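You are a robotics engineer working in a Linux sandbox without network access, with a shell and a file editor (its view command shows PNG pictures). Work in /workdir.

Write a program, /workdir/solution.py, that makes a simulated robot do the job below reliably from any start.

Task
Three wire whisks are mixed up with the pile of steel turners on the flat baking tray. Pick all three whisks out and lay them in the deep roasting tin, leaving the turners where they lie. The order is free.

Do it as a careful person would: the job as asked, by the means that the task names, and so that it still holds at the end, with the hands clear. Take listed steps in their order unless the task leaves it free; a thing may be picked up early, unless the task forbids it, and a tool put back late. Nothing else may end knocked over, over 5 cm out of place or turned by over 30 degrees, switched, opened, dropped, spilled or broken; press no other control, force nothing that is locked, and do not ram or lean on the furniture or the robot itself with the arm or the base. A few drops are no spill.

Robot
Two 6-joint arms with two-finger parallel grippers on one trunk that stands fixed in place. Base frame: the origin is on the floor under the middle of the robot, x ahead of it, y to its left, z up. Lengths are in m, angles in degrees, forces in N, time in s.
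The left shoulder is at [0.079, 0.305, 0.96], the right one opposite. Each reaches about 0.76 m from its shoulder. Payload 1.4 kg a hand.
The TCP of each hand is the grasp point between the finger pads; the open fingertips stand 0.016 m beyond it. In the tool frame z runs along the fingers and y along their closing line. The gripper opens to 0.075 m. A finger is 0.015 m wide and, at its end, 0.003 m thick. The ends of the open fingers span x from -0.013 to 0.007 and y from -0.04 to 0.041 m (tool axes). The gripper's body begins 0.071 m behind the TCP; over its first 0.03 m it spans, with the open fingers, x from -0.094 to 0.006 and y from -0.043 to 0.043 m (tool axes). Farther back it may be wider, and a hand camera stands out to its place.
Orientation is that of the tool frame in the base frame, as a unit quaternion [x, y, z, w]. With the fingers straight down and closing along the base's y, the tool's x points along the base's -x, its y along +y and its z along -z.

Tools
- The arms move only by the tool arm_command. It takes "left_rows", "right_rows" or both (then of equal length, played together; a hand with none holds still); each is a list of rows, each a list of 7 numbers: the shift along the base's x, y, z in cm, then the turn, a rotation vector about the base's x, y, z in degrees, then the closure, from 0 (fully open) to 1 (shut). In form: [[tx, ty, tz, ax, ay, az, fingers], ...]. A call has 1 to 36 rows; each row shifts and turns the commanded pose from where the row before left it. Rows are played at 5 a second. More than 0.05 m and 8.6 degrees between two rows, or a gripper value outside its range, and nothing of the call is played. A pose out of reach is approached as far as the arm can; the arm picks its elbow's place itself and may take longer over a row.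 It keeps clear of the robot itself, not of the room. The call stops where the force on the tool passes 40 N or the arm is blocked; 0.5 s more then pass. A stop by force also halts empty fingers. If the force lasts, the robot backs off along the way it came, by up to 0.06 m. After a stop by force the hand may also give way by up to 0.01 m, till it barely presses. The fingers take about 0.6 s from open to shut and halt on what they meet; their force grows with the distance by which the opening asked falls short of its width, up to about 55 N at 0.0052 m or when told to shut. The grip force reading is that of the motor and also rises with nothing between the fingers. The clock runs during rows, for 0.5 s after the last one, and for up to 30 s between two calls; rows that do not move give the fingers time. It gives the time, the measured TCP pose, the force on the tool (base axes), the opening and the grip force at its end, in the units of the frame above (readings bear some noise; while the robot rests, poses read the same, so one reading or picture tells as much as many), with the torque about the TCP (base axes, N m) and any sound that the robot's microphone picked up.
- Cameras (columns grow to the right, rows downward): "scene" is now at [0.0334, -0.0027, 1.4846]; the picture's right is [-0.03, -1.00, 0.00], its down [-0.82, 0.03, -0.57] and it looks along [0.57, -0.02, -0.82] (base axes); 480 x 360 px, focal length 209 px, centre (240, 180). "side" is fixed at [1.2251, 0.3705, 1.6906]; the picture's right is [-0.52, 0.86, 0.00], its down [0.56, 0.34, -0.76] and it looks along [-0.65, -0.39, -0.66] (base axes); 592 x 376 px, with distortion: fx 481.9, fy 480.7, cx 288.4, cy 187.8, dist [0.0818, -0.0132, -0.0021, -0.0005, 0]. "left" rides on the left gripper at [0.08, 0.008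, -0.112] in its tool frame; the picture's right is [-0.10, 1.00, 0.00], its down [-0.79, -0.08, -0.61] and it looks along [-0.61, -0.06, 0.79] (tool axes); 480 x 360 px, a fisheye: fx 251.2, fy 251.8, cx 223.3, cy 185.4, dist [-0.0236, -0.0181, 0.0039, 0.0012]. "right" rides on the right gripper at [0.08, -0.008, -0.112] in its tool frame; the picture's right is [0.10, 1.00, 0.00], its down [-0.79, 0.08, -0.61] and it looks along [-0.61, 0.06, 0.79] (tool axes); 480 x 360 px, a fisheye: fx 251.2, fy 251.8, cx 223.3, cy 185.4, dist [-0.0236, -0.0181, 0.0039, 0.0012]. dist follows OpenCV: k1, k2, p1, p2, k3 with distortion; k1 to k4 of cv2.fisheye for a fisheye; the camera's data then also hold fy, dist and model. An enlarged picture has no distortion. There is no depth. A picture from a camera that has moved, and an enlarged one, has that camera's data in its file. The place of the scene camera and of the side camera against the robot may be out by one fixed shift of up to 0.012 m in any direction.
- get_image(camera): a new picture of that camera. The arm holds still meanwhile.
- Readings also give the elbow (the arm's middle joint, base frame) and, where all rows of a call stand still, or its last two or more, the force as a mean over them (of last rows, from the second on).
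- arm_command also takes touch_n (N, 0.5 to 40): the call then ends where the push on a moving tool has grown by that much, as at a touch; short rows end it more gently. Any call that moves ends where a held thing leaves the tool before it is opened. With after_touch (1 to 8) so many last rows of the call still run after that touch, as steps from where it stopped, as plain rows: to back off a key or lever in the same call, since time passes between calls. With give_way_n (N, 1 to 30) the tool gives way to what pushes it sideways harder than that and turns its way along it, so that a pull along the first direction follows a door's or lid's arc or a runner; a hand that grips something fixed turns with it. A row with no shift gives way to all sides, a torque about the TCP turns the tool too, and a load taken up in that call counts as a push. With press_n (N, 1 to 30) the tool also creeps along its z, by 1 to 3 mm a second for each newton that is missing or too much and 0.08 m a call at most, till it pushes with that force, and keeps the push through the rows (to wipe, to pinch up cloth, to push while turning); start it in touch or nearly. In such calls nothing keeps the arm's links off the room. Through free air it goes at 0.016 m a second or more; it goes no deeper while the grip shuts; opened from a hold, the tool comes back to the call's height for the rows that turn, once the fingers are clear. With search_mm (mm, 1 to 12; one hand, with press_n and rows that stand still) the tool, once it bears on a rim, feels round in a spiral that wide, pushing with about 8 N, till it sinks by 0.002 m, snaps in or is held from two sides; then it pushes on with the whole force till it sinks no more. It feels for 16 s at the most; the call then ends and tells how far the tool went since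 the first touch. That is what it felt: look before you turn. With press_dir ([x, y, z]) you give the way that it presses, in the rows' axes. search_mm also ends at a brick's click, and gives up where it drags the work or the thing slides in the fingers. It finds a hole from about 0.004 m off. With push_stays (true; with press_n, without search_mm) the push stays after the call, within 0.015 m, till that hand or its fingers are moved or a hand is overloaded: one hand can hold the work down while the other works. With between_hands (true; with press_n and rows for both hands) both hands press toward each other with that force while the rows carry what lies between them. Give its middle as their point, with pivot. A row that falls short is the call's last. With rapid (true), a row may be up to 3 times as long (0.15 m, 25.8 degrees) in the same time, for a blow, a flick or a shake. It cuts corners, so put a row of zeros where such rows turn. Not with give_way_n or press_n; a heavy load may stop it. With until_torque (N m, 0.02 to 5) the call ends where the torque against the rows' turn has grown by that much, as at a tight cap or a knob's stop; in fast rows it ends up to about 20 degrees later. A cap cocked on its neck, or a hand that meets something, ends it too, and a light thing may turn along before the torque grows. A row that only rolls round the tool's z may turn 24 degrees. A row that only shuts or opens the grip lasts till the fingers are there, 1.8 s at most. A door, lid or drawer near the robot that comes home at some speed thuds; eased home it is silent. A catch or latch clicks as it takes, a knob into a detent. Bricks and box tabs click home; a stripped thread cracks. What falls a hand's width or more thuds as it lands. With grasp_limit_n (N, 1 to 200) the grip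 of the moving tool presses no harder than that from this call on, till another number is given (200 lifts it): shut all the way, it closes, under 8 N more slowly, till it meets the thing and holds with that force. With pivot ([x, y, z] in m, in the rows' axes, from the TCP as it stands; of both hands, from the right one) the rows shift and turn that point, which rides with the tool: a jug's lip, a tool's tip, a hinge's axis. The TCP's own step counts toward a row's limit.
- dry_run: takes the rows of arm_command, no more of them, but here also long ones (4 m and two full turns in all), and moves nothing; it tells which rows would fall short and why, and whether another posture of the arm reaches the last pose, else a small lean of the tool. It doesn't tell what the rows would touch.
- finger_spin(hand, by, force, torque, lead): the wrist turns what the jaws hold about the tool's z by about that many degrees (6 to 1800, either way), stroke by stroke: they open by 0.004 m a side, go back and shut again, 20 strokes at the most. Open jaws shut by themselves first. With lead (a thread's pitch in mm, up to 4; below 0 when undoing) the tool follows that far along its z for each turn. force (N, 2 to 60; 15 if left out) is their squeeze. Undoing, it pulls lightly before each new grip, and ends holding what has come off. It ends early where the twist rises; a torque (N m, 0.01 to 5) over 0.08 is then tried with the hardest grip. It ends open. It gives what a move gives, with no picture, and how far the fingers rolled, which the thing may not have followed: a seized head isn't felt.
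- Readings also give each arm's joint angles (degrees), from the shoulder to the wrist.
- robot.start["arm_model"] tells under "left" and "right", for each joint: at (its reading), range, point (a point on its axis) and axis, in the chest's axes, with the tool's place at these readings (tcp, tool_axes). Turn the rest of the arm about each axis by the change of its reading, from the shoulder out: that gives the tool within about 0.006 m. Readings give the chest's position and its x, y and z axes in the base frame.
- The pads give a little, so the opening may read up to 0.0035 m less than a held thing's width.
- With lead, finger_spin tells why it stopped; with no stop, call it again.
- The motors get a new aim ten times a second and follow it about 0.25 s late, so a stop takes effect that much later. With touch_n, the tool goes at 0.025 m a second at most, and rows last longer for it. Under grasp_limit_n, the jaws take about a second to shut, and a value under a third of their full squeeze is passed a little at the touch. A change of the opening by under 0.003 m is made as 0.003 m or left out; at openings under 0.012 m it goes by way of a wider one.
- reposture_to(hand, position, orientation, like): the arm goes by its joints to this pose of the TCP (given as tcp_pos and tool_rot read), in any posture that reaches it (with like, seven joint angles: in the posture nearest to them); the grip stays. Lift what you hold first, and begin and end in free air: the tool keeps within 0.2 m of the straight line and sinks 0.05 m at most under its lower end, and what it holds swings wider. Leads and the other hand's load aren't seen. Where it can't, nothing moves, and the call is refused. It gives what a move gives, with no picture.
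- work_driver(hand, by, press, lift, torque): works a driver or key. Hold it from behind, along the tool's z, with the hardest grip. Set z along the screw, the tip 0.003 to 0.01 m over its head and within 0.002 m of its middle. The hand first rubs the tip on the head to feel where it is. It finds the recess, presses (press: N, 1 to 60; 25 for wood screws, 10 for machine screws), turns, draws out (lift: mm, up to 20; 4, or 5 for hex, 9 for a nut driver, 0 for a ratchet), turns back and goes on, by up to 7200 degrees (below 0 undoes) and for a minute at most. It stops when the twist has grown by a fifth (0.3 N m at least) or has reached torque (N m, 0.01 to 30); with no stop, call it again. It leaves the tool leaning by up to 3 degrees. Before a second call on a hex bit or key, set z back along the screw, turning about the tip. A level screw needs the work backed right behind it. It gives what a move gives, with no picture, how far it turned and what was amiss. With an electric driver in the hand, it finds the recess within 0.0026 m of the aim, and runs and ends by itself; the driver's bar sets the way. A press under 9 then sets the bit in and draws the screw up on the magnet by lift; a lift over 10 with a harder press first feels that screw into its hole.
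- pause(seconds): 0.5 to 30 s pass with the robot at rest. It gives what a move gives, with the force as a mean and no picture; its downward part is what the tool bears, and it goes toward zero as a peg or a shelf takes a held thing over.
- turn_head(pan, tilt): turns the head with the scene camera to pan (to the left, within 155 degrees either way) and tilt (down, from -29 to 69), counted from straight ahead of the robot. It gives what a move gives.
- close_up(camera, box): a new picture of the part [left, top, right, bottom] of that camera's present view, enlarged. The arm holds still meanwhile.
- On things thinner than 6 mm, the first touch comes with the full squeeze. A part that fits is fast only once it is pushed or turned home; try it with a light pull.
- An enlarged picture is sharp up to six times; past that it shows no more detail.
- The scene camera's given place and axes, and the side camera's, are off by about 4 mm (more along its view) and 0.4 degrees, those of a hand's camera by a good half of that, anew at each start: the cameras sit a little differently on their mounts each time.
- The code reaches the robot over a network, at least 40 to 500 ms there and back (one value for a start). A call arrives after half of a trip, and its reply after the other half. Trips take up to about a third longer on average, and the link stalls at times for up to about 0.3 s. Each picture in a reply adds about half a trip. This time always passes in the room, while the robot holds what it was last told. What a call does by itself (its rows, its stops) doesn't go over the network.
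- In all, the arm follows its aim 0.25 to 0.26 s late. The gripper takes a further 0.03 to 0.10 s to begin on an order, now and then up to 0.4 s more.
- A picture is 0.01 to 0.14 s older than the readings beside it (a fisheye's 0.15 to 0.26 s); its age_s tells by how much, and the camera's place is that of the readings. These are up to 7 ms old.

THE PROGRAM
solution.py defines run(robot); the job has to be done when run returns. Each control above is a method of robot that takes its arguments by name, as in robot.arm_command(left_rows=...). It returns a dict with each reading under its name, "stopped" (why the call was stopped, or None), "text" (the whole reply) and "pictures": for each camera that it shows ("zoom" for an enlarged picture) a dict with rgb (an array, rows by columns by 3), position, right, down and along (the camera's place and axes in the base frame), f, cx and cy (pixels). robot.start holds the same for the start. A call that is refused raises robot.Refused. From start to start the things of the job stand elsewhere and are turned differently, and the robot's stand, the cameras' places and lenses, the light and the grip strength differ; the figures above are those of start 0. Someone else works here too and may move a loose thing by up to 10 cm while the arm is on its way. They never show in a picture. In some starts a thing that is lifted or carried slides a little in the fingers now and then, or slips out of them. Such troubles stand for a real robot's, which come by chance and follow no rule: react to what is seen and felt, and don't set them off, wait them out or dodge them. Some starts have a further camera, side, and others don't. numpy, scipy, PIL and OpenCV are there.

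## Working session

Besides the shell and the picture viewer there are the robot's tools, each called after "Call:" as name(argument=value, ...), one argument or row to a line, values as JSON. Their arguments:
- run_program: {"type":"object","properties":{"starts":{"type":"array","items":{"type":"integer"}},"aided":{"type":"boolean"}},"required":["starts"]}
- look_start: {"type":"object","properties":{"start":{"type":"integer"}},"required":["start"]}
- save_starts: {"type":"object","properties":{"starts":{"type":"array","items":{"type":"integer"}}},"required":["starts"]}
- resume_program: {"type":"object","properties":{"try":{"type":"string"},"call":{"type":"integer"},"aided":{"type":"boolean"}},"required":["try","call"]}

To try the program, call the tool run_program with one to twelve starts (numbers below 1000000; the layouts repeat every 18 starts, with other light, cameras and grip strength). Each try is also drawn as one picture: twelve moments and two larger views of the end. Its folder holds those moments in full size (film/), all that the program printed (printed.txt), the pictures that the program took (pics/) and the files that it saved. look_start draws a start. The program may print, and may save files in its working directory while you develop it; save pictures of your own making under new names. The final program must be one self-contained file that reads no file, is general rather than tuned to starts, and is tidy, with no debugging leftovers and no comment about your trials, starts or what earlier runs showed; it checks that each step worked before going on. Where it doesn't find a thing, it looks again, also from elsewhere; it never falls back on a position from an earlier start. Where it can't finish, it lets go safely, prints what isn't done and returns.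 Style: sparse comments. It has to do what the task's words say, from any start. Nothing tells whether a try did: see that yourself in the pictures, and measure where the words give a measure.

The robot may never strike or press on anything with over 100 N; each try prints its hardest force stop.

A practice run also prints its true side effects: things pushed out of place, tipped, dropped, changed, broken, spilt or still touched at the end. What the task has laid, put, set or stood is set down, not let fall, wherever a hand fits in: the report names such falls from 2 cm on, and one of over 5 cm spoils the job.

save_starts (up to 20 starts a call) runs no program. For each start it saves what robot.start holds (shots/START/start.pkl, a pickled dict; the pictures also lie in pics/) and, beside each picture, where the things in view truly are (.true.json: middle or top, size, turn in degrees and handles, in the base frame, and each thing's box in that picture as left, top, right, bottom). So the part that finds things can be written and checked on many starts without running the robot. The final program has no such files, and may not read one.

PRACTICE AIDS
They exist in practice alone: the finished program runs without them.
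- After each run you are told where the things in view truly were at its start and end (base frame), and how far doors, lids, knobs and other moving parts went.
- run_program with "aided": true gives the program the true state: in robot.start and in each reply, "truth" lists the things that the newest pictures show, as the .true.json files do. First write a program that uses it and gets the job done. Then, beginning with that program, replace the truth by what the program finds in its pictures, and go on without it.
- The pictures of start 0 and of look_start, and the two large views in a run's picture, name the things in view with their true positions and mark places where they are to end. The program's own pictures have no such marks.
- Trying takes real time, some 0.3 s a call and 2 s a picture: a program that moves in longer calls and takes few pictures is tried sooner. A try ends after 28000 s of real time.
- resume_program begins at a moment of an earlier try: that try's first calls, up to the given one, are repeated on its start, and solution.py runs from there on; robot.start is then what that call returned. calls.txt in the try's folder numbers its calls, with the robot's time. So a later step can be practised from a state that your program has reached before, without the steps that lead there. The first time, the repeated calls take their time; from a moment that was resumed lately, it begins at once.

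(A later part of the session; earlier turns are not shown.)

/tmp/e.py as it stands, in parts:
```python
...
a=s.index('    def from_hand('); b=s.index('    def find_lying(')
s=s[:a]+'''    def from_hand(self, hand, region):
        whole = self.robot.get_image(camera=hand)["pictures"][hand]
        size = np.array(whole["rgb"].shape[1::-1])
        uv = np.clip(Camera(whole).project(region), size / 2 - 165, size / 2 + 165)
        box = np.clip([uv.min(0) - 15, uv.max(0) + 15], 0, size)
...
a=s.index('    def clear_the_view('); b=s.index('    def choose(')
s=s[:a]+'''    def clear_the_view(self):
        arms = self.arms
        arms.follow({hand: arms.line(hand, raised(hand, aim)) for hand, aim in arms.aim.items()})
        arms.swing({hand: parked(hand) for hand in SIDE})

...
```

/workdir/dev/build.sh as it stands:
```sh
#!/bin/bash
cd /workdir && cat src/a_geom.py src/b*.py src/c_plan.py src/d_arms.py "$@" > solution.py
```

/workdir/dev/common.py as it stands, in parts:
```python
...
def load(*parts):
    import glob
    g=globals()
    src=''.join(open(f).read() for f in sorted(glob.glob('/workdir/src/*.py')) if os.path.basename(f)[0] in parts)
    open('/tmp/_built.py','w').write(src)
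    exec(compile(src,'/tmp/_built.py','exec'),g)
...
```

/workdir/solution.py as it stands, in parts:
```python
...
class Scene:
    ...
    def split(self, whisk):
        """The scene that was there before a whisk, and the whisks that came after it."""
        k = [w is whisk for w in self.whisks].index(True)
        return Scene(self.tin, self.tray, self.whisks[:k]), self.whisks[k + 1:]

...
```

Call:
run_program(
  starts=[3,5,10,14],
  aided=true,
)

```text
start 3: the program ran to its end; ended at 363 s after 233 calls; force stops 0; side effects: none; picture: runs/022_start3/film.png
truly, at the start (base frame, m): whisk middle [0.64, 0.098, 0.895], turned -87.0 degrees; sheet top [0.539, -0.267, 0.864], turned -168.0 degrees; whisk middle [0.55, 0.09, 0.9], turned -90.0 degrees; whisk middle [0.444, 0.099, 0.896], turned -86.0 degrees; roasting tin middle [0.539, -0.267, 0.885], turned -168.0 degrees; turner middle [0.555, 0.189, 0.87], turned 0.0 degrees; turner middle [0.555, 0.099, 0.87], turned -180.0 degrees; baking tray middle [0.565, 0.1, 0.87], turned 0.0 degrees; turner middle [0.555, 0.009, 0.87], turned 0.0 degrees
truly, at the end (base frame, m): whisk middle [0.495, -0.184, 0.888], turned 9.0 degrees; sheet top [0.538, -0.264, 0.864], turned -168.0 degrees; whisk middle [0.578, -0.269, 0.882], turned 3.0 degrees; whisk middle [0.517, -0.369, 0.892], turned 10.0 degrees
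Setback: the whisk has slipped out.
Setback: the whisk is not where it was.
Setback: the whisk is not where it was.
Setback: the whisk is not where it was.
Done: all three whisks lie in the tin.

start 5: the program ran to its end; ended at 336 s after 203 calls; force stops 0; side effects: none; picture: runs/022_start5/film.png
truly, at the start (base frame, m): whisk middle [0.591, 0.305, 0.895], turned -87.0 degrees; sheet top [0.553, -0.125, 0.864], turned 166.0 degrees; whisk middle [0.499, 0.297, 0.9], turned -90.0 degrees; whisk middle [0.394, 0.306, 0.896], turned -86.0 degrees; turner middle [0.505, 0.306, 0.87], turned -180.0 degrees; baking tray middle [0.515, 0.307, 0.87], turned 0.0 degrees; turner middle [0.505, 0.396, 0.87], turned 0.0 degrees; turner middle [0.505, 0.216, 0.87], turned 0.0 degrees; roasting tin middle [0.553, -0.125, 0.885], turned 166.0 degrees
truly, at the end (base frame, m): whisk middle [0.587, -0.132, 0.882], turned -19.0 degrees; sheet top [0.553, -0.126, 0.864], turned 166.0 degrees; whisk middle [0.565, -0.033, 0.882], turned -15.0 degrees; whisk middle [0.508, -0.208, 0.882], turned -7.0 degrees
Setback: the whisk has slipped out.
Setback: stopped in row 23 (left hand): the held thing left the tool; the commanded pose is now the measured one.
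Done: all three whisks lie in the tin.

start 10: the program ran to its end; ended at 197 s after 126 calls; force stops 0; side effects: none; picture: runs/022_start10/film.png
truly, at the start (base frame, m): whisk middle [0.59, 0.457, 0.895], turned -87.0 degrees; sheet top [0.545, 0.02, 0.864], turned 82.0 degrees; whisk middle [0.499, 0.449, 0.9], turned -90.0 degrees; whisk middle [0.394, 0.458, 0.896], turned -86.0 degrees; turner middle [0.505, 0.368, 0.87], turned 0.0 degrees; turner middle [0.505, 0.458, 0.87], turned -180.0 degrees; baking tray middle [0.515, 0.459, 0.87], turned 0.0 degrees; roasting tin middle [0.545, 0.02, 0.885], turned 82.0 degrees; turner middle [0.505, 0.548, 0.87], turned 0.0 degrees
truly, at the end (base frame, m): whisk middle [0.46, 0.064, 0.892], turned -97.0 degrees; sheet top [0.545, 0.02, 0.864], turned 82.0 degrees; whisk middle [0.626, 0.016, 0.888], turned 73.0 degrees; whisk middle [0.537, -0.017, 0.892], turned 82.0 degrees
Done: all three whisks lie in the tin.

start 14: the program ran to its end; ended at 216 s after 151 calls; force stops 0; side effects: none; picture: runs/022_start14/film.png
truly, at the start (base frame, m): whisk middle [0.591, 0.307, 0.895], turned -87.0 degrees; sheet top [0.545, -0.151, 0.864], turned -101.0 degrees; whisk middle [0.499, 0.299, 0.9], turned -90.0 degrees; whisk middle [0.394, 0.308, 0.896], turned -85.0 degrees; roasting tin middle [0.545, -0.151, 0.885], turned -101.0 degrees; turner middle [0.505, 0.308, 0.87], turned -180.0 degrees; baking tray middle [0.515, 0.309, 0.87], turned 0.0 degrees; turner middle [0.505, 0.398, 0.87], turned 0.0 degrees; turner middle [0.505, 0.218, 0.87], turned 0.0 degrees
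truly, at the end (base frame, m): whisk middle [0.468, -0.1, 0.892], turned -100.0 degrees; sheet top [0.545, -0.151, 0.864], turned -101.0 degrees; whisk middle [0.623, -0.225, 0.892], turned 81.0 degrees; whisk middle [0.507, -0.174, 0.892], turned -100.0 degrees
Setback: the whisk has slipped out.
Done: all three whisks lie in the tin.
```

```bash
cd /workdir && cut -c1-330 runs/022_start3/events.txt | grep -vE "reach|grip " ; echo;  cut -c1-330 runs/022_start5/events.txt | grep -vE "reach|grip " | head -40
```

```text
t6 c14 survey tin [ 0.539 -0.268  0.206] tray [ 0.569  0.105 -0.004] (0.637 0.099 0.895 y-87 t5) (0.443 0.101 0.895 y-86 t5) (0.550 0.081 0.895 y-91 t5) [2.38, 2.34, 2.16, 1.45, 1.26] TRUE (0.641 0.098 0.895 y-87 t7) (0.547 0.076 0.900 y-90 t2) (0.444 0.099 0.896 y-86 t3)
t6 c14 choose ('left', 1.2, '(0.637 0.099 0.895 y-87 t5)', 's0.093', 'ax', [-0.98, 0.0, 0.17], 'roll25')
t26 c17 lying left (0.641 0.099 0.895 y-87 t5) d4 [1.62, 1.37, 1.32, 0.74] TRUE (0.641 0.098 0.895 y-87 t7)
t29 c20 centre (0.641 0.099 0.895 y-86 t5) d3 [1.54]
t43 c25 routed left w 0.0171 believed (0.444 -0.126 1.032 y11 t4)
t43 c32 tin same
t51 c35 set down left cost5.1 (0.486 -0.187 0.888 y12 t5)
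t64 c51 survey tin [ 0.54  -0.266  0.2  ] tray [0.569 0.105 0.001] (0.442 0.101 0.895 y-86 t5) (0.549 0.079 0.895 y-91 t5) (0.499 -0.190 0.887 y14 t5) [2.51, 2.42, 2.36, 1.47, 1.24] TRUE (0.496 -0.187 0.888 y9 t60) (0.547 0.076 0.900 y-90 t2) (0.444 0.099 0.896 y-86 t3)
t64 c51 choose ('left', 0.2, '(0.442 0.101 0.895 y-86 t5)', 's0.093', 'ax', [-1.0, 0.0, 0.0], 'roll10')
t82 c54 lying left (0.445 0.101 0.895 y-87 t5) d4 [1.97, 1.75, 1.44, 1.4] TRUE (0.444 0.099 0.896 y-86 t3)
t86 c57 centre (0.445 0.102 0.895 y-86 t5) d1 [2.06]
t100 c62 routed left w 0.0198 believed (0.523 0.001 1.044 y0 t-1)
t100 c64 swing left 0 [1.57, 0.7, 0.55] believed (0.523 0.001 1.044 y0 t-1) fit (0.530 -0.002 1.039 y3 t-2) TRUE (0.528 0.002 1.040 y-2 t75)
t106 c66 CHAOS drop
t113 c67 hand_over RAISED the whisk has slipped out []
t113 c67 FAILED transfer None
t133 c74 recovered
t133 c86 survey tin [ 0.54  -0.266  0.2  ] tray [0.569 0.105 0.003] (0.546 0.079 0.895 y-93 t5) (0.499 -0.191 0.887 y13 t5) (0.591 -0.053 0.911 y31 t-5) [2.51, 2.44, 2.03, 1.44, 1.25] TRUE (0.496 -0.187 0.888 y9 t60) (0.544 0.076 0.900 y-92 t2) (0.588 -0.058 0.914 y29 t12)
t133 c86 choose ('right', 4.4, '(0.591 -0.053 0.911 y31 t-5)', 's0.061', 'ax', [-0.87, 0.0, 0.5], 'roll0')
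t149 c89 find_lying RAISED the whisk is not where it was [1.13, 1.04, 1.32, 1.04, 1.26, 1.3]
t149 c89 FAILED transfer None
t160 c92 recovered
t160 c104 survey tin [ 0.54  -0.267  0.202] tray [0.569 0.105 0.002] (0.546 0.079 0.895 y-93 t5) (0.499 -0.190 0.887 y14 t5) (0.591 -0.053 0.911 y31 t-5) [2.51, 2.44, 2.12, 1.46, 1.26] TRUE (0.496 -0.187 0.888 y9 t60) (0.544 0.076 0.900 y-92 t2) (0.588 -0.058 0.914 y29 t12)
t160 c104 choose ('right', 7.1, '(0.546 0.079 0.895 y-93 t5)', 's0.095', 'ax', [0.87, -0.0, -0.5], 'roll40')
t181 c108 find_lying RAISED the whisk is not where it was [1.93, 1.93, 1.54, 1.29, 1.35, 1.5]
t181 c108 FAILED transfer None
t195 c112 recovered
t195 c124 survey tin [ 0.54  -0.266  0.201] tray [0.569 0.105 0.002] (0.546 0.079 0.895 y-93 t5) (0.499 -0.190 0.887 y14 t5) (0.590 -0.053 0.912 y31 t-5) [2.51, 2.45, 2.11, 1.44, 1.26] TRUE (0.496 -0.187 0.888 y9 t60) (0.544 0.076 0.900 y-92 t2) (0.588 -0.058 0.914 y29 t12)
t195 c124 choose ('right', 7.1, '(0.590 -0.053 0.912 y31 t-5)', 's0.036', 'ax', [-0.87, 0.0, 0.5], 'roll0')
t211 c127 find_lying RAISED the whisk is not where it was [1.09, 1.03, 1.25, 1.33, 0.89, 1.26]
t211 c127 FAILED transfer None
t222 c130 recovered
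t222 c142 survey tin [ 0.54  -0.266  0.201] tray [0.569 0.105 0.002] (0.546 0.080 0.895 y-93 t5) (0.500 -0.190 0.887 y13 t5) (0.590 -0.053 0.912 y31 t-5) [2.52, 2.44, 2.11, 1.44, 1.25] TRUE (0.496 -0.187 0.888 y9 t60) (0.544 0.076 0.900 y-92 t2) (0.588 -0.058 0.914 y29 t12)
t222 c142 choose ('right', 8.6, '(0.590 -0.053 0.912 y31 t-5)', 's0.061', 'ax', [-0.87, 0.0, 0.5], 'roll0')
t239 c145 lying right (0.591 -0.048 0.914 y29 t-6) d11 [1.33, 1.3, 1.24, 1.1] TRUE (0.588 -0.058 0.914 y29 t12)
t244 c148 centre (0.592 -0.049 0.914 y29 t-6) d2 [1.18]
t257 c154 routed right w 0.0194 believed (0.511 -0.359 1.046 y12 t21)
t257 c161 tin same
t264 c164 set down right cost0.4 (0.523 -0.362 0.888 y11 t5)
t271 c179 survey tin [ 0.539 -0.263  0.205] tray [0.569 0.106 0.008] (0.546 0.079 0.895 y-93 t5) (0.498 -0.188 0.887 y13 t5) (0.519 -0.367 0.887 y11 t5) [2.53, 2.45, 2.42, 1.45, 1.24] TRUE (0.495 -0.184 0.888 y9 t60) (0.544 0.076 0.900 y-92 t2) (0.517 -0.369 0.892 y10 t0)
t271 c179 choose ('left', 2.8, '(0.546 0.079 0.895 y-93 t5)', 's0.080', 'ax', [-1.0, 0.0, 0.0], 'roll15')
t289 c182 lying left (0.547 0.077 0.896 y-94 t5) d4 [1.84, 1.34, 1.31, 1.2] TRUE (0.544 0.076 0.900 y-92 t2)
t293 c185 centre (0.548 0.077 0.896 y-92 t5) d4 [1.84]
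t308 c190 routed left w 0.0194 believed (0.524 0.001 1.045 y0 t-1)
t308 c192 swing left 0 [1.61, 0.55, 0.55, 0.48] believed (0.524 0.001 1.045 y0 t-1) fit (0.525 0.001 1.042 y1 t-4) TRUE (0.527 0.006 1.041 y-4 t83)
t317 c195 offered (0.539 0.013 1.052 y4 t-1) exp (0.524 0.001 1.045 y0 t-1) s0.065 [1.68] TRUE (0.527 0.006 1.040 y-4 t83)
t321 c198 offered (0.533 0.012 1.051 y5 t-2) exp (0.539 0.013 1.052 y4 t-1) s0.070 [1.57] TRUE (0.527 0.006 1.040 y-4 t83)
t338 c205 handed over cost0.9 taken s0.027 [-0.94  0.    0.34] roll50
t342 c207 routed right w 0.0198 believed (0.559 -0.255 1.075 y12 t22)
t342 c214 tin same
t351 c218 set down right cost0.3 (0.572 -0.256 0.888 y12 t5)
t358 c233 survey tin [ 0.537 -0.262  0.205] tray [0.571 0.107 0.012] (0.498 -0.188 0.887 y13 t5) (0.519 -0.367 0.887 y11 t5) (0.581 -0.273 0.887 y7 t5) [2.54, 2.45, 2.39, 1.42, 1.25] TRUE (0.495 -0.184 0.888 y9 t60) (0.578 -0.269 0.882 y3 t120) (0.517 -0.369 0.892 y10 t0)
t358 c233 choose None

t6 c14 survey tin [ 0.548 -0.123  2.891] tray [0.513 0.312 0.001] (0.589 0.311 0.895 y-86 t5) (0.392 0.311 0.895 y-86 t5) (0.498 0.292 0.895 y-92 t4) [2.37, 2.21, 2.05, 1.5, 1.19] TRUE (0.591 0.305 0.895 y-87 t7) (0.496 0.283 0.900 y-90 t2) (0.394 0.306 0.896 y-86 t3)
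t6 c14 choose ('left', 0.0, '(0.392 0.311 0.895 y-86 t5)', 's0.093', 'ax', [-1.0, 0.0, 0.0], 'roll5')
t26 c17 lying left (0.388 0.312 0.895 y-92 t5) d12 [2.02, 1.53, 1.46, 1.29] TRUE (0.394 0.306 0.896 y-86 t3)
t31 c20 centre (0.393 0.312 0.895 y-91 t5) d5 [2.1]
t47 c25 routed left w 0.02 believed (0.524 0.003 1.044 y1 t-1)
t47 c27 swing left 0 [1.78, 0.32, 0.24] believed (0.524 0.003 1.044 y1 t-1) fit (0.532 0.002 1.042 y1 t-5) TRUE (0.531 0.008 1.042 y-2 t73)
t53 c29 CHAOS drop
t60 c30 hand_over RAISED the whisk has slipped out []
t60 c30 FAILED transfer None
t80 c37 recovered
t80 c49 survey tin [ 0.548 -0.125  2.893] tray [0.513 0.312 0.002] (0.589 0.310 0.895 y-86 t5) (0.498 0.292 0.895 y-91 t4) (0.492 -0.061 0.887 y11 t5) [2.38, 2.35, 2.04, 1.5, 1.2] TRUE (0.591 0.305 0.895 y-87 t7) (0.496 0.283 0.900 y-90 t2) (0.490 -0.068 0.882 y14 t120)
t80 c49 choose ('right', 0.2, '(0.492 -0.061 0.887 y11 t5)', 's0.093', 'ax', [-0.98, 0.0, 0.17], 'roll0')
t98 c52 lying right (0.492 -0.069 0.888 y9 t5) d7 [1.97, 1.26, 1.11, 1.07] TRUE (0.490 -0.068 0.882 y14 t120)
t102 c55 centre (0.492 -0.068 0.888 y8 t5) d1 [1.71]
t114 c61 routed right w 0.0194 believed (0.499 -0.205 1.022 y-15 t22)
t114 c68 tin same
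t122 c71 set down right cost0.1 (0.508 -0.207 0.888 y-14 t5)
t130 c86 survey tin [ 0.547 -0.124  2.891] tray [0.513 0.312 0.001] (0.589 0.310 0.895 y-86 t5) (0.498 0.291 0.895 y-91 t5) (0.507 -0.202 0.887 y-11 t5) [2.49, 2.39, 2.04, 1.5, 1.2] TRUE (0.591 0.305 0.895 y-87 t7) (0.496 0.283 0.900 y-90 t2) (0.507 -0.207 0.882 y-7 t120)
t130 c86 choose ('left', 0.2, '(0.498 0.291 0.895 y-91 t5)', 's0.093', 'ax', [-1.0, 0.0, 0.0], 'roll10')
t150 c89 lying left (0.492 0.290 0.895 y-97 t5) d9 [1.86, 1.85, 1.51, 0.94] TRUE (0.496 0.283 0.900 y-90 t2)
t155 c92 centre (0.496 0.289 0.895 y-96 t5) d4 [2.01]
t170 c97 route RAISED stopped in row 23 (left hand): the held thing left the tool; the commanded pose is now the measured one []
t170 c97 FAILED transfer stopped in row 23 (left hand): the held thing left the tool; the commanded pose is now the measured one
t180 c101 recovered
t180 c113 survey tin [ 0.548 -0.123  2.893] tray [0.513 0.312 0.   ] (0.589 0.311 0.895 y-86 t5) (0.507 -0.202 0.887 y-11 t5) (0.423 0.014 0.909 y-47 t-9) [2.49, 2.25, 2.05, 1.43, 1.23] TRUE (0.591 0.305 0.895 y-87 t7) (0.428 0.012 0.904 y-49 t120) (0.507 -0.207 0.882 y-7 t120)
t180 c113 choose ('left', 3.5, '(0.423 0.014 0.909 y-47 t-9)', 's0.081', 'ax', [-0.94, 0.0, 0.34], 'roll5')
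t198 c116 lying left (0.419 0.009 0.908 y-51 t-9) d5 [2.1, 1.37, 1.33, 1.33] TRUE (0.428 0.012 0.904 y-49 t120)
t202 c119 centre (0.420 0.010 0.908 y-51 t-9) d1 [2.1]
t215 c125 routed left w 0.0207 believed (0.501 -0.015 1.053 y-15 t13)
t215 c132 tin same
t223 c135 set down left cost0.7 (0.552 -0.031 0.888 y-14 t5)
t234 c150 survey tin [ 0.546 -0.124  2.895] tray [0.513 0.312 0.   ] (0.589 0.311 0.895 y-86 t5) (0.509 -0.203 0.887 y-11 t5) (0.568 -0.037 0.887 y-11 t5) [2.57, 2.45, 2.04, 1.5, 1.26] TRUE (0.591 0.305 0.895 y-87 t7) (0.565 -0.033 0.882 y-15 t120) (0.508 -0.208 0.882 y-7 t120)
t234 c150 choose ('left', 0.5, '(0.589 0.311 0.895 y-86 t5)', 's0.093', 'ax', [-1.0, 0.0, 0.0], 'roll15')
t254 c153 lying left (0.583 0.311 0.895 y-93 t5) d10 [1.88, 1.48, 1.36, 1.36] TRUE (0.591 0.305 0.895 y-87 t7)
t258 c156 centre (0.588 0.311 0.895 y-92 t5) d5 [1.85]
t274 c161 routed left w 0.0176 believed (0.524 0.003 1.044 y1 t-1)
t274 c163 swing left 0 [1.76, 0.9, 0.5, 0.35] believed (0.524 0.003 1.044 y1 t-1) fit (0.528 0.000 1.046 y-3 t-9) TRUE (0.530 0.005 1.038 y-7 t99)
t284 c166 offered (0.520 -0.013 1.036 y-8 t-9) exp (0.524 0.003 1.044 y1 t-1) s0.096 [1.26] TRUE (0.530 0.005 1.038 y-7 t100)
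t288 c169 offered (0.529 -0.008 1.034 y-3 t-11) exp (0.520 -0.013 1.036 y-8 t-9) s0.087 [1.35] TRUE (0.530 0.005 1.038 y-7 t100)
t307 c176 handed over cost0.3 taken s0.039 [-0.94  0.    0.34] roll50
```

View /workdir/runs/022_start3/film.png

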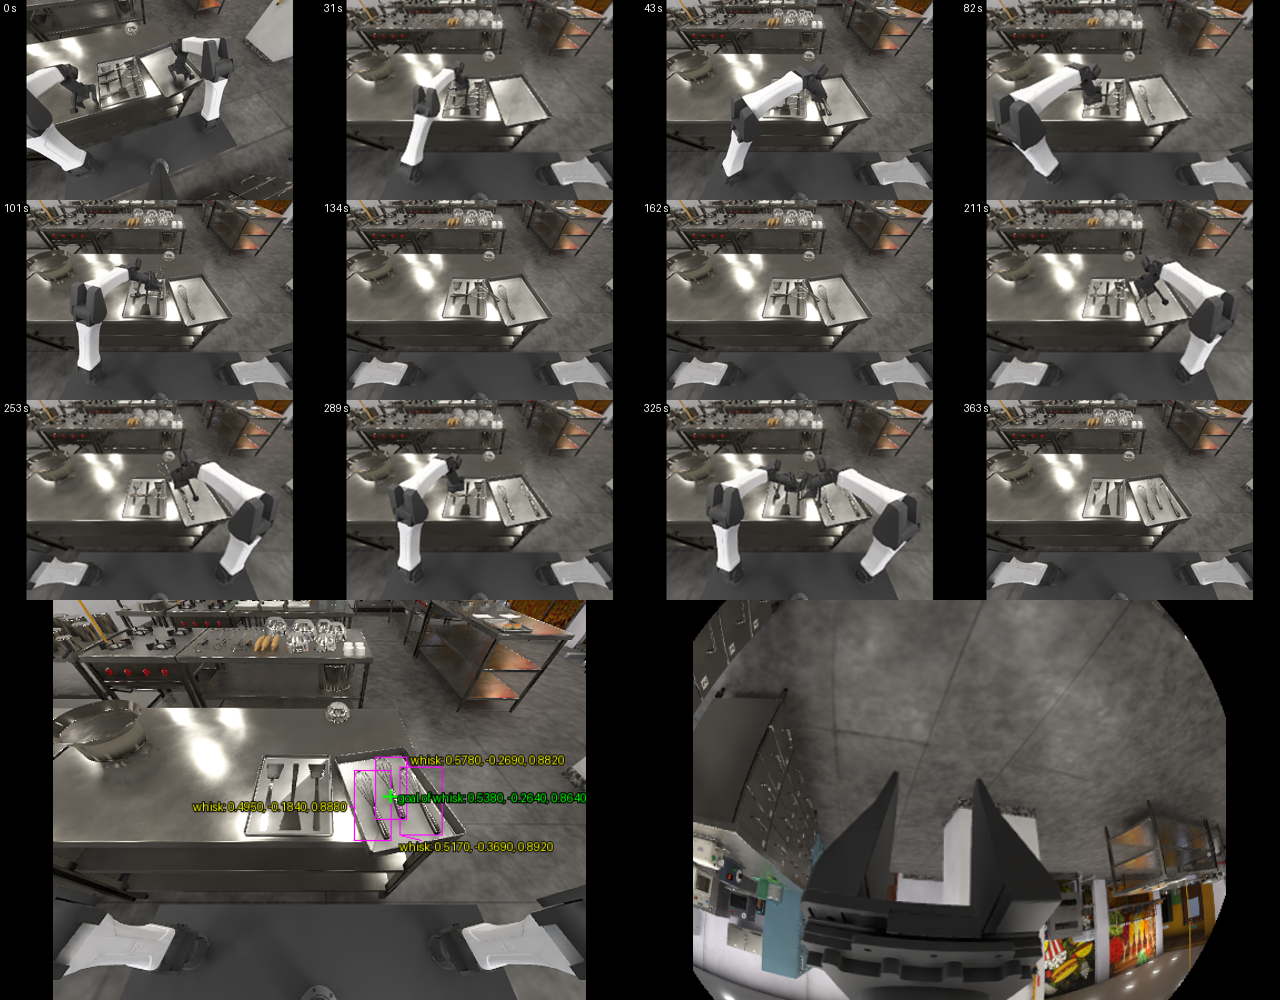

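```bash
cd /workdir && cat dev/t9.py; python dev/t9.py 022_start3:108 022_start3:89; python - <<'EOF'
import pickle,numpy as np
L=pickle.load(open('/workdir/runs/022_start3/fits.pkl','rb'))
G=pickle.load(open('/workdir/runs/022_start3/log.pkl','rb'))
for i,g,f,s in L['fits']:
    if G['pics'][i]['n']==108: print(np.round(g[0],3),np.round(g[1],2),np.round(f[0],3),np.round(f[1],2),round(s,2))
EOF
```

```text
exec(open('/workdir/dev/common.py').read()); load('a','b','c')
ims=[];Ls={}
for a in sys.argv[1:]:
    d,n=a.split(':'); L=Ls[d]=Ls.get(d) or load_run('runs/'+d)
    for i,e in enumerate(L['pics']):
        if e['n']==int(n) and e['cam'] in SIDE:
            v,pose=hand_view(e); im=(255*(cv2.imread(e['file'])/255)**.75).astype(np.uint8)
            if e['fits']:
                draw_whisk(im,v.camera,e['fits'][0][0],(0,0,255))
                draw_whisk(im,v.camera,e['fits'][0][1],(255,255,0))
                f,s=distinct(v.camera,[(r,s) for g,r,s in e['fits']])[0]; draw_whisk(im,v.camera,f,(0,255,0))
                print(n,'%.2f'%s,cue_str(v,f),'f',v.camera.focal[0])
            cv2.putText(im,a,(5,470),0,.5,(0,255,255),1); ims.append(im)
tile(ims,3)
108 1.93 71 55 32 80 58 60 15 40 13 32 17 f 532.9
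89 1.32 59 40 15 50 15 47 15 40 10 29 20 f 603.7
[0.554 0.225 0.884] [-0.05 -1.    0.08] [0.563 0.279 0.885] [-0.02 -1.    0.03] 1.93
[0.565 0.271 0.884] [-0.05 -0.99  0.09] [0.56  0.269 0.889] [-0.03 -1.    0.04] 1.93
[0.533 0.261 0.884] [0.99 0.1  0.09] [0.587 0.294 0.888] [ 0.99 -0.08  0.09] 1.54
[0.775 0.29  0.884] [-0.99 -0.1   0.09] [0.726 0.302 0.889] [-0.98 -0.19  0.07] 1.29
[0.747 0.322 0.884] [-0.99 -0.1   0.09] [0.727 0.307 0.888] [-0.97 -0.24  0.06] 1.35
[0.517 0.297 0.884] [0.99 0.1  0.09] [0.586 0.291 0.89 ] [ 0.99 -0.12  0.08] 1.5
```

View /workdir/dev/t.png

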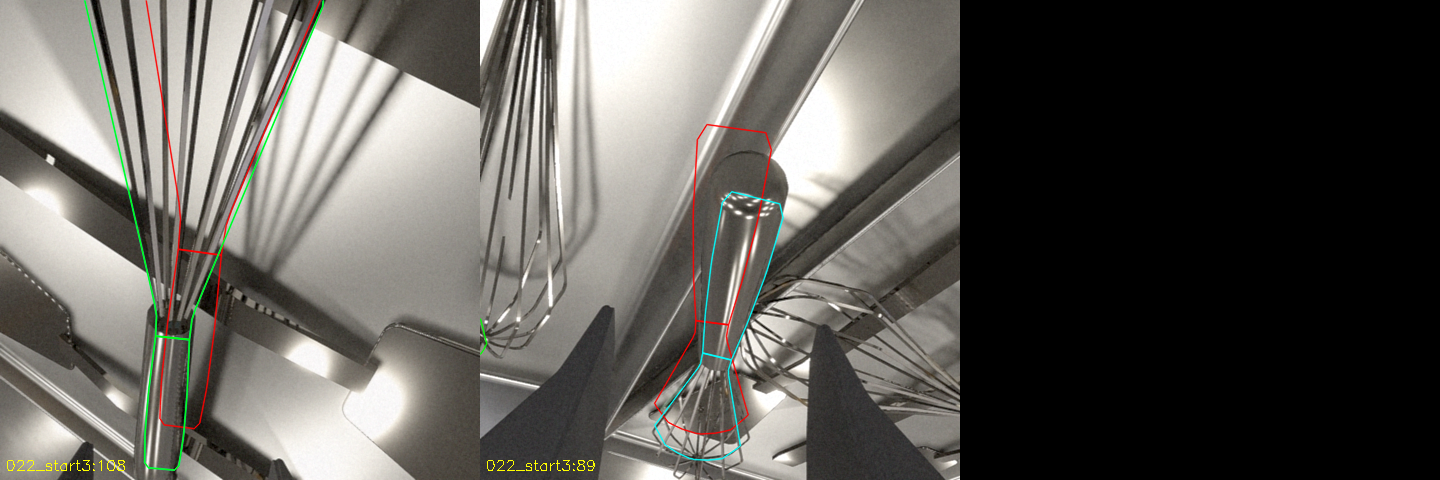

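```bash
cd /workdir && rm -rf src_019_pre && cp -r src src_022 && dev/build.sh src/e_job.py && python - <<'EOF'
import ast,re,collections
s=open('/workdir/solution.py').read(); t=ast.parse(s)
names=collections.Counter(re.findall(r'[A-Za-z_]\w*',s))
defs=[n.name for n in ast.walk(t) if isinstance(n,(ast.FunctionDef,ast.ClassDef))]
for n in t.body:
    if isinstance(n,ast.Assign):
        defs+=[x.id for tt in n.targets for x in ast.walk(tt) if isinstance(x,ast.Name)]
    if isinstance(n,(ast.Import,ast.ImportFrom)): defs+=[a.asname or a.name for a in n.names]
print('unused',[d for d in defs if names[d]<2])
print(len(s.split('\n')),'lines; comments:'); print('\n'.join(l for l in s.split('\n') if '#' in l))
print(re.findall(r'open\(|truth|pickle|import \w+',s))
EOF
grep -n -B3 -A2 "^# -----" solution.py | head -60
```

```text
unused ['ndimage']
1321 lines; comments:
# Arm: joints are azimuth, shoulder, elbow, wrist pitch, wrist yaw, roll.
# Whisk: radius against the distance from the butt of its handle.
# ---------------------------------------------------------------- geometry
# ---------------------------------------------------------------- pictures
# ---------------------------------------------------------------- planning
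        # A butt that only just reaches a wall is taken to lie inside it.
    # A whisk that hangs steeply in the fingers swings back as it touches down.
# ---------------------------------------------------------------- arms
# ---------------------------------------------------------------- looking
                # Lengthwise this camera is the less exact one, so a small shift is mostly its own error.
        # Neither a whisk that lies behind the hand nor one seen end-on counts.
# ---------------------------------------------------------------- the job
        # A whisk that the head finds again after a failed try is there, however poorly the hand sees it.
            # A whisk that fell into the tin is taken up again and laid properly.
['import namedtuple', 'import cv2', 'import numpy', 'import ndimage', 'import cKDTree', 'import cdist', 'import Rotation']
41-    """A step did not work out; the scene has to be looked at anew."""
42-
43-
44:# ---------------------------------------------------------------- geometry
45-
46-def norm(v):
--
231-    return np.where(distance < 0.5 * (radius(FINE) + radius(s)), along(b, s)[:, 2] + 0.7 * radius(s), 0)
232-
233-
234:# ---------------------------------------------------------------- pictures
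235-
236-CUE_WEIGHTS = dict(stripes=0.5, outline=1.0, halo=-0.8, fan=0.8, flare=0.6, fan_outline=0.4, fan_halo=-0.4,
--
555-    return kept
556-
557-
558:# ---------------------------------------------------------------- planning
559-
560-PICK_OPENING, RELEASE_OPENING, PASS_OPENING, HELD_OPENING = 0.05, 0.042, 0.06, 0.02
--
813-    return forward(hand, first + (last - first) * fine + np.sin(np.pi * fine) * bows[cost.argmin()])
814-
815-
816:# ---------------------------------------------------------------- arms
817-
818-class Arms:
--
927-    return forward(hand, np.radians([80 * SIDE[hand], -5, 85, 70, 0, 0]))
928-
929-
930:# ---------------------------------------------------------------- looking
931-
932-WORKSPACE = (0.26, -0.7), (1.02, 0.74)
--
1073-    return whisk
1074-
1075-
1076:# ---------------------------------------------------------------- the job
1077-
1078-ROUNDS = 12
```

```bash
cd /workdir && sed -i '/^from scipy import ndimage$/d' src/a_geom.py && grep -n ndimage dev/common.py; dev/build.sh src/e_job.py && python -c "import solution" && md5sum solution.py && cp solution.py dev/solution_final_a.py; ls shots | sort -n | tr '\n' ' '; echo; ls runs | sed 's/.*start//' | sort -nu | tr '\n' ' '
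```

```text
c6de72c6193c6b203b77edd23ca6f28e  solution.py
0 1 2 3 4 5 7 8 9 10 11 12 13 14 15 16 17 
0 1 2 3 4 5 7 8 9 10 11 12 13 14 15 16 17 18 19 20 21 22 23 25 26 27 28 29 30 31 32 33 34 35 37 39 40 41 45 47 49 52 53 55 56 57 58 59 61 62 63 64 65 66 67 68 69 70 71 72 73 74 75 76 77 80 81 82 83 84 85 86 87 88 89 90 91 
```

Call:
run_program(
  starts=[6,100,101,102,103,104,105,106,107,108,109,110],
)

```text
start 6: the simulator could not run this start; take another

start 100: the program ran to its end; ended at 172 s after 118 calls; force stops 0; side effects: none; picture: runs/023_start100/film.png
truly, at the start (base frame, m): whisk middle [0.59, 0.457, 0.895], turned -87.0 degrees; sheet top [0.545, 0.02, 0.864], turned 82.0 degrees; whisk middle [0.499, 0.449, 0.9], turned -90.0 degrees; whisk middle [0.394, 0.458, 0.896], turned -86.0 degrees; turner middle [0.505, 0.368, 0.87], turned 0.0 degrees; turner middle [0.505, 0.458, 0.87], turned -180.0 degrees; baking tray middle [0.515, 0.459, 0.87], turned 0.0 degrees; roasting tin middle [0.545, 0.02, 0.885], turned 82.0 degrees; turner middle [0.505, 0.548, 0.87], turned 0.0 degrees
truly, at the end (base frame, m): whisk middle [0.461, 0.057, 0.892], turned -97.0 degrees; sheet top [0.545, 0.02, 0.864], turned 82.0 degrees; whisk middle [0.56, 0.069, 0.892], turned 80.0 degrees; whisk middle [0.628, 0.001, 0.888], turned 83.0 degrees
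Done: all three whisks lie in the tin.

start 101: the program ran to its end; ended at 317 s after 152 calls; force stops 0; side effects: none; picture: runs/023_start101/film.png
truly, at the start (base frame, m): whisk middle [0.601, 0.119, 0.895], turned -87.0 degrees; sheet top [0.554, -0.29, 0.864], turned -86.0 degrees; whisk middle [0.509, 0.112, 0.9], turned -90.0 degrees; whisk middle [0.403, 0.12, 0.896], turned -86.0 degrees; turner middle [0.515, 0.12, 0.87], turned -180.0 degrees; turner middle [0.515, 0.21, 0.87], turned 0.0 degrees; roasting tin middle [0.554, -0.29, 0.885], turned -86.0 degrees; baking tray middle [0.525, 0.121, 0.87], turned 0.0 degrees; turner middle [0.515, 0.03, 0.87], turned 0.0 degrees
truly, at the end (base frame, m): whisk middle [0.648, -0.268, 0.878], turned 87.0 degrees; sheet top [0.554, -0.29, 0.864], turned -86.0 degrees; whisk middle [0.566, -0.27, 0.878], turned 91.0 degrees; whisk middle [0.465, -0.289, 0.888], turned 91.0 degrees
Done: all three whisks lie in the tin.

start 102: the program ran to its end; ended at 257 s after 177 calls; force stops 0; side effects: none; picture: runs/023_start102/film.png
truly, at the start (base frame, m): whisk middle [0.59, 0.08, 0.895], turned -87.0 degrees; sheet top [0.571, -0.304, 0.864], turned -16.0 degrees; whisk middle [0.499, 0.072, 0.9], turned -90.0 degrees; whisk middle [0.394, 0.081, 0.896], turned -86.0 degrees; roasting tin middle [0.571, -0.304, 0.885], turned -16.0 degrees; turner middle [0.505, 0.171, 0.87], turned 0.0 degrees; turner middle [0.505, 0.081, 0.87], turned -180.0 degrees; baking tray middle [0.515, 0.082, 0.87], turned 0.0 degrees; turner middle [0.505, -0.009, 0.87], turned 0.0 degrees
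truly, at the end (base frame, m): whisk middle [0.617, -0.391, 0.878], turned -13.0 degrees; sheet top [0.571, -0.304, 0.864], turned -16.0 degrees; whisk middle [0.604, -0.29, 0.878], turned -13.0 degrees; whisk middle [0.639, -0.219, 0.882], turned -19.0 degrees
Done: all three whisks lie in the tin.

start 103: the program ran to its end; ended at 326 s after 174 calls; force stops 0; side effects: none; picture: runs/023_start103/film.png
truly, at the start (base frame, m): whisk middle [0.59, 0.091, 0.895], turned -87.0 degrees; sheet top [0.551, -0.237, 0.864], turned -180.0 degrees; whisk middle [0.5, 0.083, 0.9], turned -90.0 degrees; whisk middle [0.394, 0.092, 0.896], turned -86.0 degrees; roasting tin middle [0.551, -0.237, 0.885], turned -180.0 degrees; turner middle [0.505, 0.182, 0.87], turned 0.0 degrees; turner middle [0.505, 0.092, 0.87], turned -180.0 degrees; baking tray middle [0.515, 0.093, 0.87], turned 0.0 degrees; turner middle [0.505, 0.002, 0.87], turned 0.0 degrees
truly, at the end (base frame, m): whisk middle [0.516, -0.347, 0.882], turned -9.0 degrees; sheet top [0.551, -0.237, 0.864], turned -180.0 degrees; whisk middle [0.586, -0.172, 0.882], turned -10.0 degrees; whisk middle [0.568, -0.246, 0.882], turned -7.0 degrees
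Done: all three whisks lie in the tin.

start 104: the program ran to its end; ended at 246 s after 151 calls; force stops 0; side effects: none; picture: runs/023_start104/film.png
truly, at the start (base frame, m): whisk middle [0.591, 0.307, 0.895], turned -87.0 degrees; sheet top [0.545, -0.151, 0.864], turned -101.0 degrees; whisk middle [0.499, 0.299, 0.9], turned -90.0 degrees; whisk middle [0.394, 0.308, 0.896], turned -85.0 degrees; roasting tin middle [0.545, -0.151, 0.885], turned -101.0 degrees; turner middle [0.505, 0.308, 0.87], turned -180.0 degrees; baking tray middle [0.515, 0.309, 0.87], turned 0.0 degrees; turner middle [0.505, 0.398, 0.87], turned 0.0 degrees; turner middle [0.505, 0.218, 0.87], turned 0.0 degrees
truly, at the end (base frame, m): whisk middle [0.64, -0.139, 0.878], turned 75.0 degrees; sheet top [0.545, -0.151, 0.864], turned -101.0 degrees; whisk middle [0.535, -0.174, 0.882], turned 76.0 degrees; whisk middle [0.479, -0.097, 0.892], turned -99.0 degrees
Done: all three whisks lie in the tin.

start 105: the program ran to its end; ended at 426 s after 273 calls; force stops 0; side effects: none; picture: runs/023_start105/film.png
truly, at the start (base frame, m): whisk middle [0.641, 0.17, 0.895], turned -87.0 degrees; sheet top [0.557, -0.267, 0.864], turned -74.0 degrees; whisk middle [0.548, 0.163, 0.9], turned -90.0 degrees; whisk middle [0.443, 0.171, 0.896], turned -85.0 degrees; roasting tin middle [0.557, -0.267, 0.885], turned -74.0 degrees; turner middle [0.555, 0.171, 0.87], turned -180.0 degrees; turner middle [0.555, 0.261, 0.87], turned 0.0 degrees; baking tray middle [0.565, 0.172, 0.87], turned 0.0 degrees; turner middle [0.555, 0.081, 0.87], turned 0.0 degrees
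truly, at the end (base frame, m): whisk middle [0.635, -0.22, 0.878], turned -69.0 degrees; sheet top [0.557, -0.267, 0.864], turned -74.0 degrees; whisk middle [0.485, -0.328, 0.882], turned -79.0 degrees; whisk middle [0.582, -0.295, 0.882], turned -76.0 degrees
Setback: stopped in row 8 (left hand): the held thing left the tool; the commanded pose is now the measured one.
Setback: stopped in row 8 (left hand): the held thing left the tool; the commanded pose is now the measured one.
Setback: stopped in row 8 (left hand): the held thing left the tool; the commanded pose is now the measured one.
Setback: stopped in row 7 (left hand): the held thing left the tool; the commanded pose is now the measured one.
Done: all three whisks lie in the tin.

start 106: the program ran to its end; ended at 299 s after 193 calls; force stops 0; side effects: none; picture: runs/023_start106/film.png
truly, at the start (base frame, m): whisk middle [0.591, 0.107, 0.895], turned -87.0 degrees; sheet top [0.559, -0.219, 0.864], turned 1.0 degrees; whisk middle [0.499, 0.099, 0.9], turned -90.0 degrees; whisk middle [0.394, 0.108, 0.896], turned -86.0 degrees; roasting tin middle [0.559, -0.219, 0.885], turned 1.0 degrees; turner middle [0.505, 0.198, 0.87], turned 0.0 degrees; turner middle [0.505, 0.108, 0.87], turned -180.0 degrees; baking tray middle [0.515, 0.109, 0.87], turned 0.0 degrees; turner middle [0.505, 0.018, 0.87], turned 0.0 degrees
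truly, at the end (base frame, m): whisk middle [0.601, -0.298, 0.878], turned 4.0 degrees; sheet top [0.559, -0.219, 0.864], turned 1.0 degrees; whisk middle [0.527, -0.132, 0.888], turned -3.0 degrees; whisk middle [0.523, -0.206, 0.892], turned 174.0 degrees
Setback: stopped in row 8 (left hand): the held thing left the tool; the commanded pose is now the measured one.
Setback: stopped in row 7 (left hand): the held thing left the tool; the commanded pose is now the measured one.
Done: all three whisks lie in the tin.

start 107: the program ran to its end; ended at 235 s after 163 calls; force stops 0; side effects: none; picture: runs/023_start107/film.png
truly, at the start (base frame, m): whisk middle [0.591, 0.158, 0.895], turned -87.0 degrees; sheet top [0.5, -0.233, 0.864], turned 2.0 degrees; whisk middle [0.499, 0.15, 0.9], turned -90.0 degrees; whisk middle [0.394, 0.159, 0.896], turned -85.0 degrees; roasting tin middle [0.5, -0.233, 0.885], turned 2.0 degrees; turner middle [0.505, 0.249, 0.87], turned 0.0 degrees; turner middle [0.505, 0.159, 0.87], turned -180.0 degrees; baking tray middle [0.515, 0.16, 0.87], turned 0.0 degrees; turner middle [0.505, 0.069, 0.87], turned 0.0 degrees
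truly, at the end (base frame, m): whisk middle [0.551, -0.221, 0.878], turned 5.0 degrees; sheet top [0.5, -0.232, 0.864], turned 2.0 degrees; whisk middle [0.511, -0.318, 0.878], turned 5.0 degrees; whisk middle [0.479, -0.153, 0.892], turned 0.0 degrees
Done: all three whisks lie in the tin.

start 108: the program ran to its end; ended at 262 s after 160 calls; force stops 0; side effects: none; picture: runs/023_start108/film.png
truly, at the start (base frame, m): whisk middle [0.591, 0.277, 0.895], turned -87.0 degrees; sheet top [0.632, -0.172, 0.864], turned -148.0 degrees; whisk middle [0.499, 0.27, 0.9], turned -90.0 degrees; whisk middle [0.394, 0.278, 0.896], turned -86.0 degrees; turner middle [0.505, 0.278, 0.87], turned -180.0 degrees; turner middle [0.505, 0.368, 0.87], turned 0.0 degrees; baking tray middle [0.515, 0.279, 0.87], turned 0.0 degrees; turner middle [0.505, 0.188, 0.87], turned 0.0 degrees; roasting tin middle [0.632, -0.172, 0.885], turned -148.0 degrees
truly, at the end (base frame, m): whisk middle [0.652, -0.256, 0.878], turned 27.0 degrees; sheet top [0.632, -0.172, 0.864], turned -148.0 degrees; whisk middle [0.603, -0.192, 0.882], turned 25.0 degrees; whisk middle [0.61, -0.083, 0.882], turned 26.0 degrees
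Done: all three whisks lie in the tin.

start 109: the program ran to its end; ended at 252 s after 176 calls; force stops 0; side effects: none; picture: runs/023_start109/film.png
truly, at the start (base frame, m): whisk middle [0.641, 0.101, 0.895], turned -87.0 degrees; sheet top [0.542, -0.331, 0.864], turned -45.0 degrees; whisk middle [0.549, 0.093, 0.9], turned -90.0 degrees; whisk middle [0.444, 0.102, 0.896], turned -86.0 degrees; roasting tin middle [0.542, -0.331, 0.885], turned -45.0 degrees; turner middle [0.555, 0.192, 0.87], turned 0.0 degrees; turner middle [0.555, 0.102, 0.87], turned -180.0 degrees; baking tray middle [0.565, 0.103, 0.87], turned 0.0 degrees; turner middle [0.555, 0.012, 0.87], turned 0.0 degrees
truly, at the end (base frame, m): whisk middle [0.594, -0.247, 0.888], turned -39.0 degrees; sheet top [0.542, -0.331, 0.864], turned -45.0 degrees; whisk middle [0.506, -0.32, 0.888], turned 134.0 degrees; whisk middle [0.443, -0.39, 0.888], turned 135.0 degrees
Setback: stopped in row 9 (left hand): the held thing left the tool; the commanded pose is now the measured one.
Done: all three whisks lie in the tin.

start 110: the program ran to its end; ended at 290 s after 149 calls; force stops 0; side effects: none; picture: runs/023_start110/film.png
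truly, at the start (base frame, m): whisk middle [0.564, 0.268, 0.895], turned -86.0 degrees; sheet top [0.595, -0.157, 0.864], turned -94.0 degrees; whisk middle [0.475, 0.262, 0.9], turned -90.0 degrees; whisk middle [0.369, 0.27, 0.896], turned -86.0 degrees; turner middle [0.481, 0.27, 0.87], turned -180.0 degrees; baking tray middle [0.491, 0.271, 0.87], turned 0.0 degrees; turner middle [0.481, 0.36, 0.87], turned 0.0 degrees; turner middle [0.481, 0.18, 0.87], turned 0.0 degrees; roasting tin middle [0.595, -0.157, 0.885], turned -94.0 degrees
truly, at the end (base frame, m): whisk middle [0.689, -0.176, 0.878], turned 87.0 degrees; sheet top [0.595, -0.157, 0.864], turned -94.0 degrees; whisk middle [0.61, -0.123, 0.882], turned 81.0 degrees; whisk middle [0.5, -0.108, 0.888], turned -97.0 degrees
Done: all three whisks lie in the tin.
```

```bash
cd /workdir && ls runs/023_start100 runs/023_start100/film && cat > dev/ends.py <<'EOF'
import sys,glob,cv2,numpy as np
ims=[]
for d in sorted(glob.glob('/workdir/runs/%s_start*'%sys.argv[1])):
    try: im=cv2.imread(d+'/film.png')[600:,53:586].copy()
    except TypeError: continue
    im=im[90:330,80:533]
    cv2.putText(im,d.split('/')[-1],(5,15),0,.55,(255,255,255),2); ims.append(im)
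while len(ims)%3: ims.append(ims[0]*0)
cv2.imwrite('/workdir/dev/t.png',np.vstack([np.hstack(ims[i:i+3]) for i in range(0,len(ims),3)]))
EOF
python dev/ends.py 023; python - <<'EOF'
import numpy as np
D={100:((0.545,0.02,82),[(0.461,0.057,-97),(0.56,0.069,80),(0.628,0.001,83)]),
101:((0.554,-0.29,-86),[(0.648,-0.268,87),(0.566,-0.27,91),(0.465,-0.289,91)]),
102:((0.571,-0.304,-16),[(0.617,-0.391,-13),(0.604,-0.29,-13),(0.639,-0.219,-19)]),
103:((0.551,-0.237,-180),[(0.516,-0.347,-9),(0.586,-0.172,-10),(0.568,-0.246,-7)]),
104:((0.545,-0.151,-101),[(0.64,-0.139,75),(0.535,-0.174,76),(0.479,-0.097,-99)]),
105:((0.557,-0.267,-74),[(0.635,-0.22,-69),(0.485,-0.328,-79),(0.582,-0.295,-76)]),
106:((0.559,-0.219,1),[(0.601,-0.298,4),(0.527,-0.132,-3),(0.523,-0.206,174)]),
107:((0.5,-0.232,2),[(0.551,-0.221,5),(0.511,-0.318,5),(0.479,-0.153,0)]),
108:((0.632,-0.172,-148),[(0.652,-0.256,27),(0.603,-0.192,25),(0.61,-0.083,26)]),
109:((0.542,-0.331,-45),[(0.594,-0.247,-39),(0.506,-0.32,134),(0.443,-0.39,135)]),
110:((0.595,-0.157,-94),[(0.689,-0.176,87),(0.61,-0.123,81),(0.5,-0.108,-97)])}
for k,(t,W) in D.items():
    a=np.radians(t[2]);R=np.array([[np.cos(a),-np.sin(a)],[np.sin(a),np.cos(a)]]);o=[]
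    for x,y,w in W:
        d=np.array([np.cos(np.radians(w)),np.sin(np.radians(w))])
        o.append(round(1000*min((np.array([.22,.16])-abs((np.array([x,y])+s*d-t[:2])@R)).min() for s in(-.147,.147))))
    print(k,'ends inside the wall by (mm)',o)
EOF
```

```text
runs/023_start100:
calls.txt
film
film.png
pics
printed.txt
solution.py

runs/023_start100/film:
00_0s.png
01_7s.png
02_34s.png
03_46s.png
04_58s.png
05_80s.png
06_96s.png
07_113s.png
08_130s.png
09_148s.png
10_168s.png
11_172s.png
100 ends inside the wall by (mm) [48, 22, 66]
101 ends inside the wall by (mm) [47, 54, 64]
102 ends inside the wall by (mm) [5, 45, 31]
103 ends inside the wall by (mm) [27, 40, 57]
104 ends inside the wall by (mm) [43, 49, 33]
105 ends inside the wall by (mm) [50, 35, 39]
106 ends inside the wall by (mm) [33, 43, 38]
107 ends inside the wall by (mm) [22, 65, 55]
108 ends inside the wall by (mm) [46, 39, 45]
109 ends inside the wall by (mm) [48, 40, 45]
110 ends inside the wall by (mm) [61, 39, 31]
```

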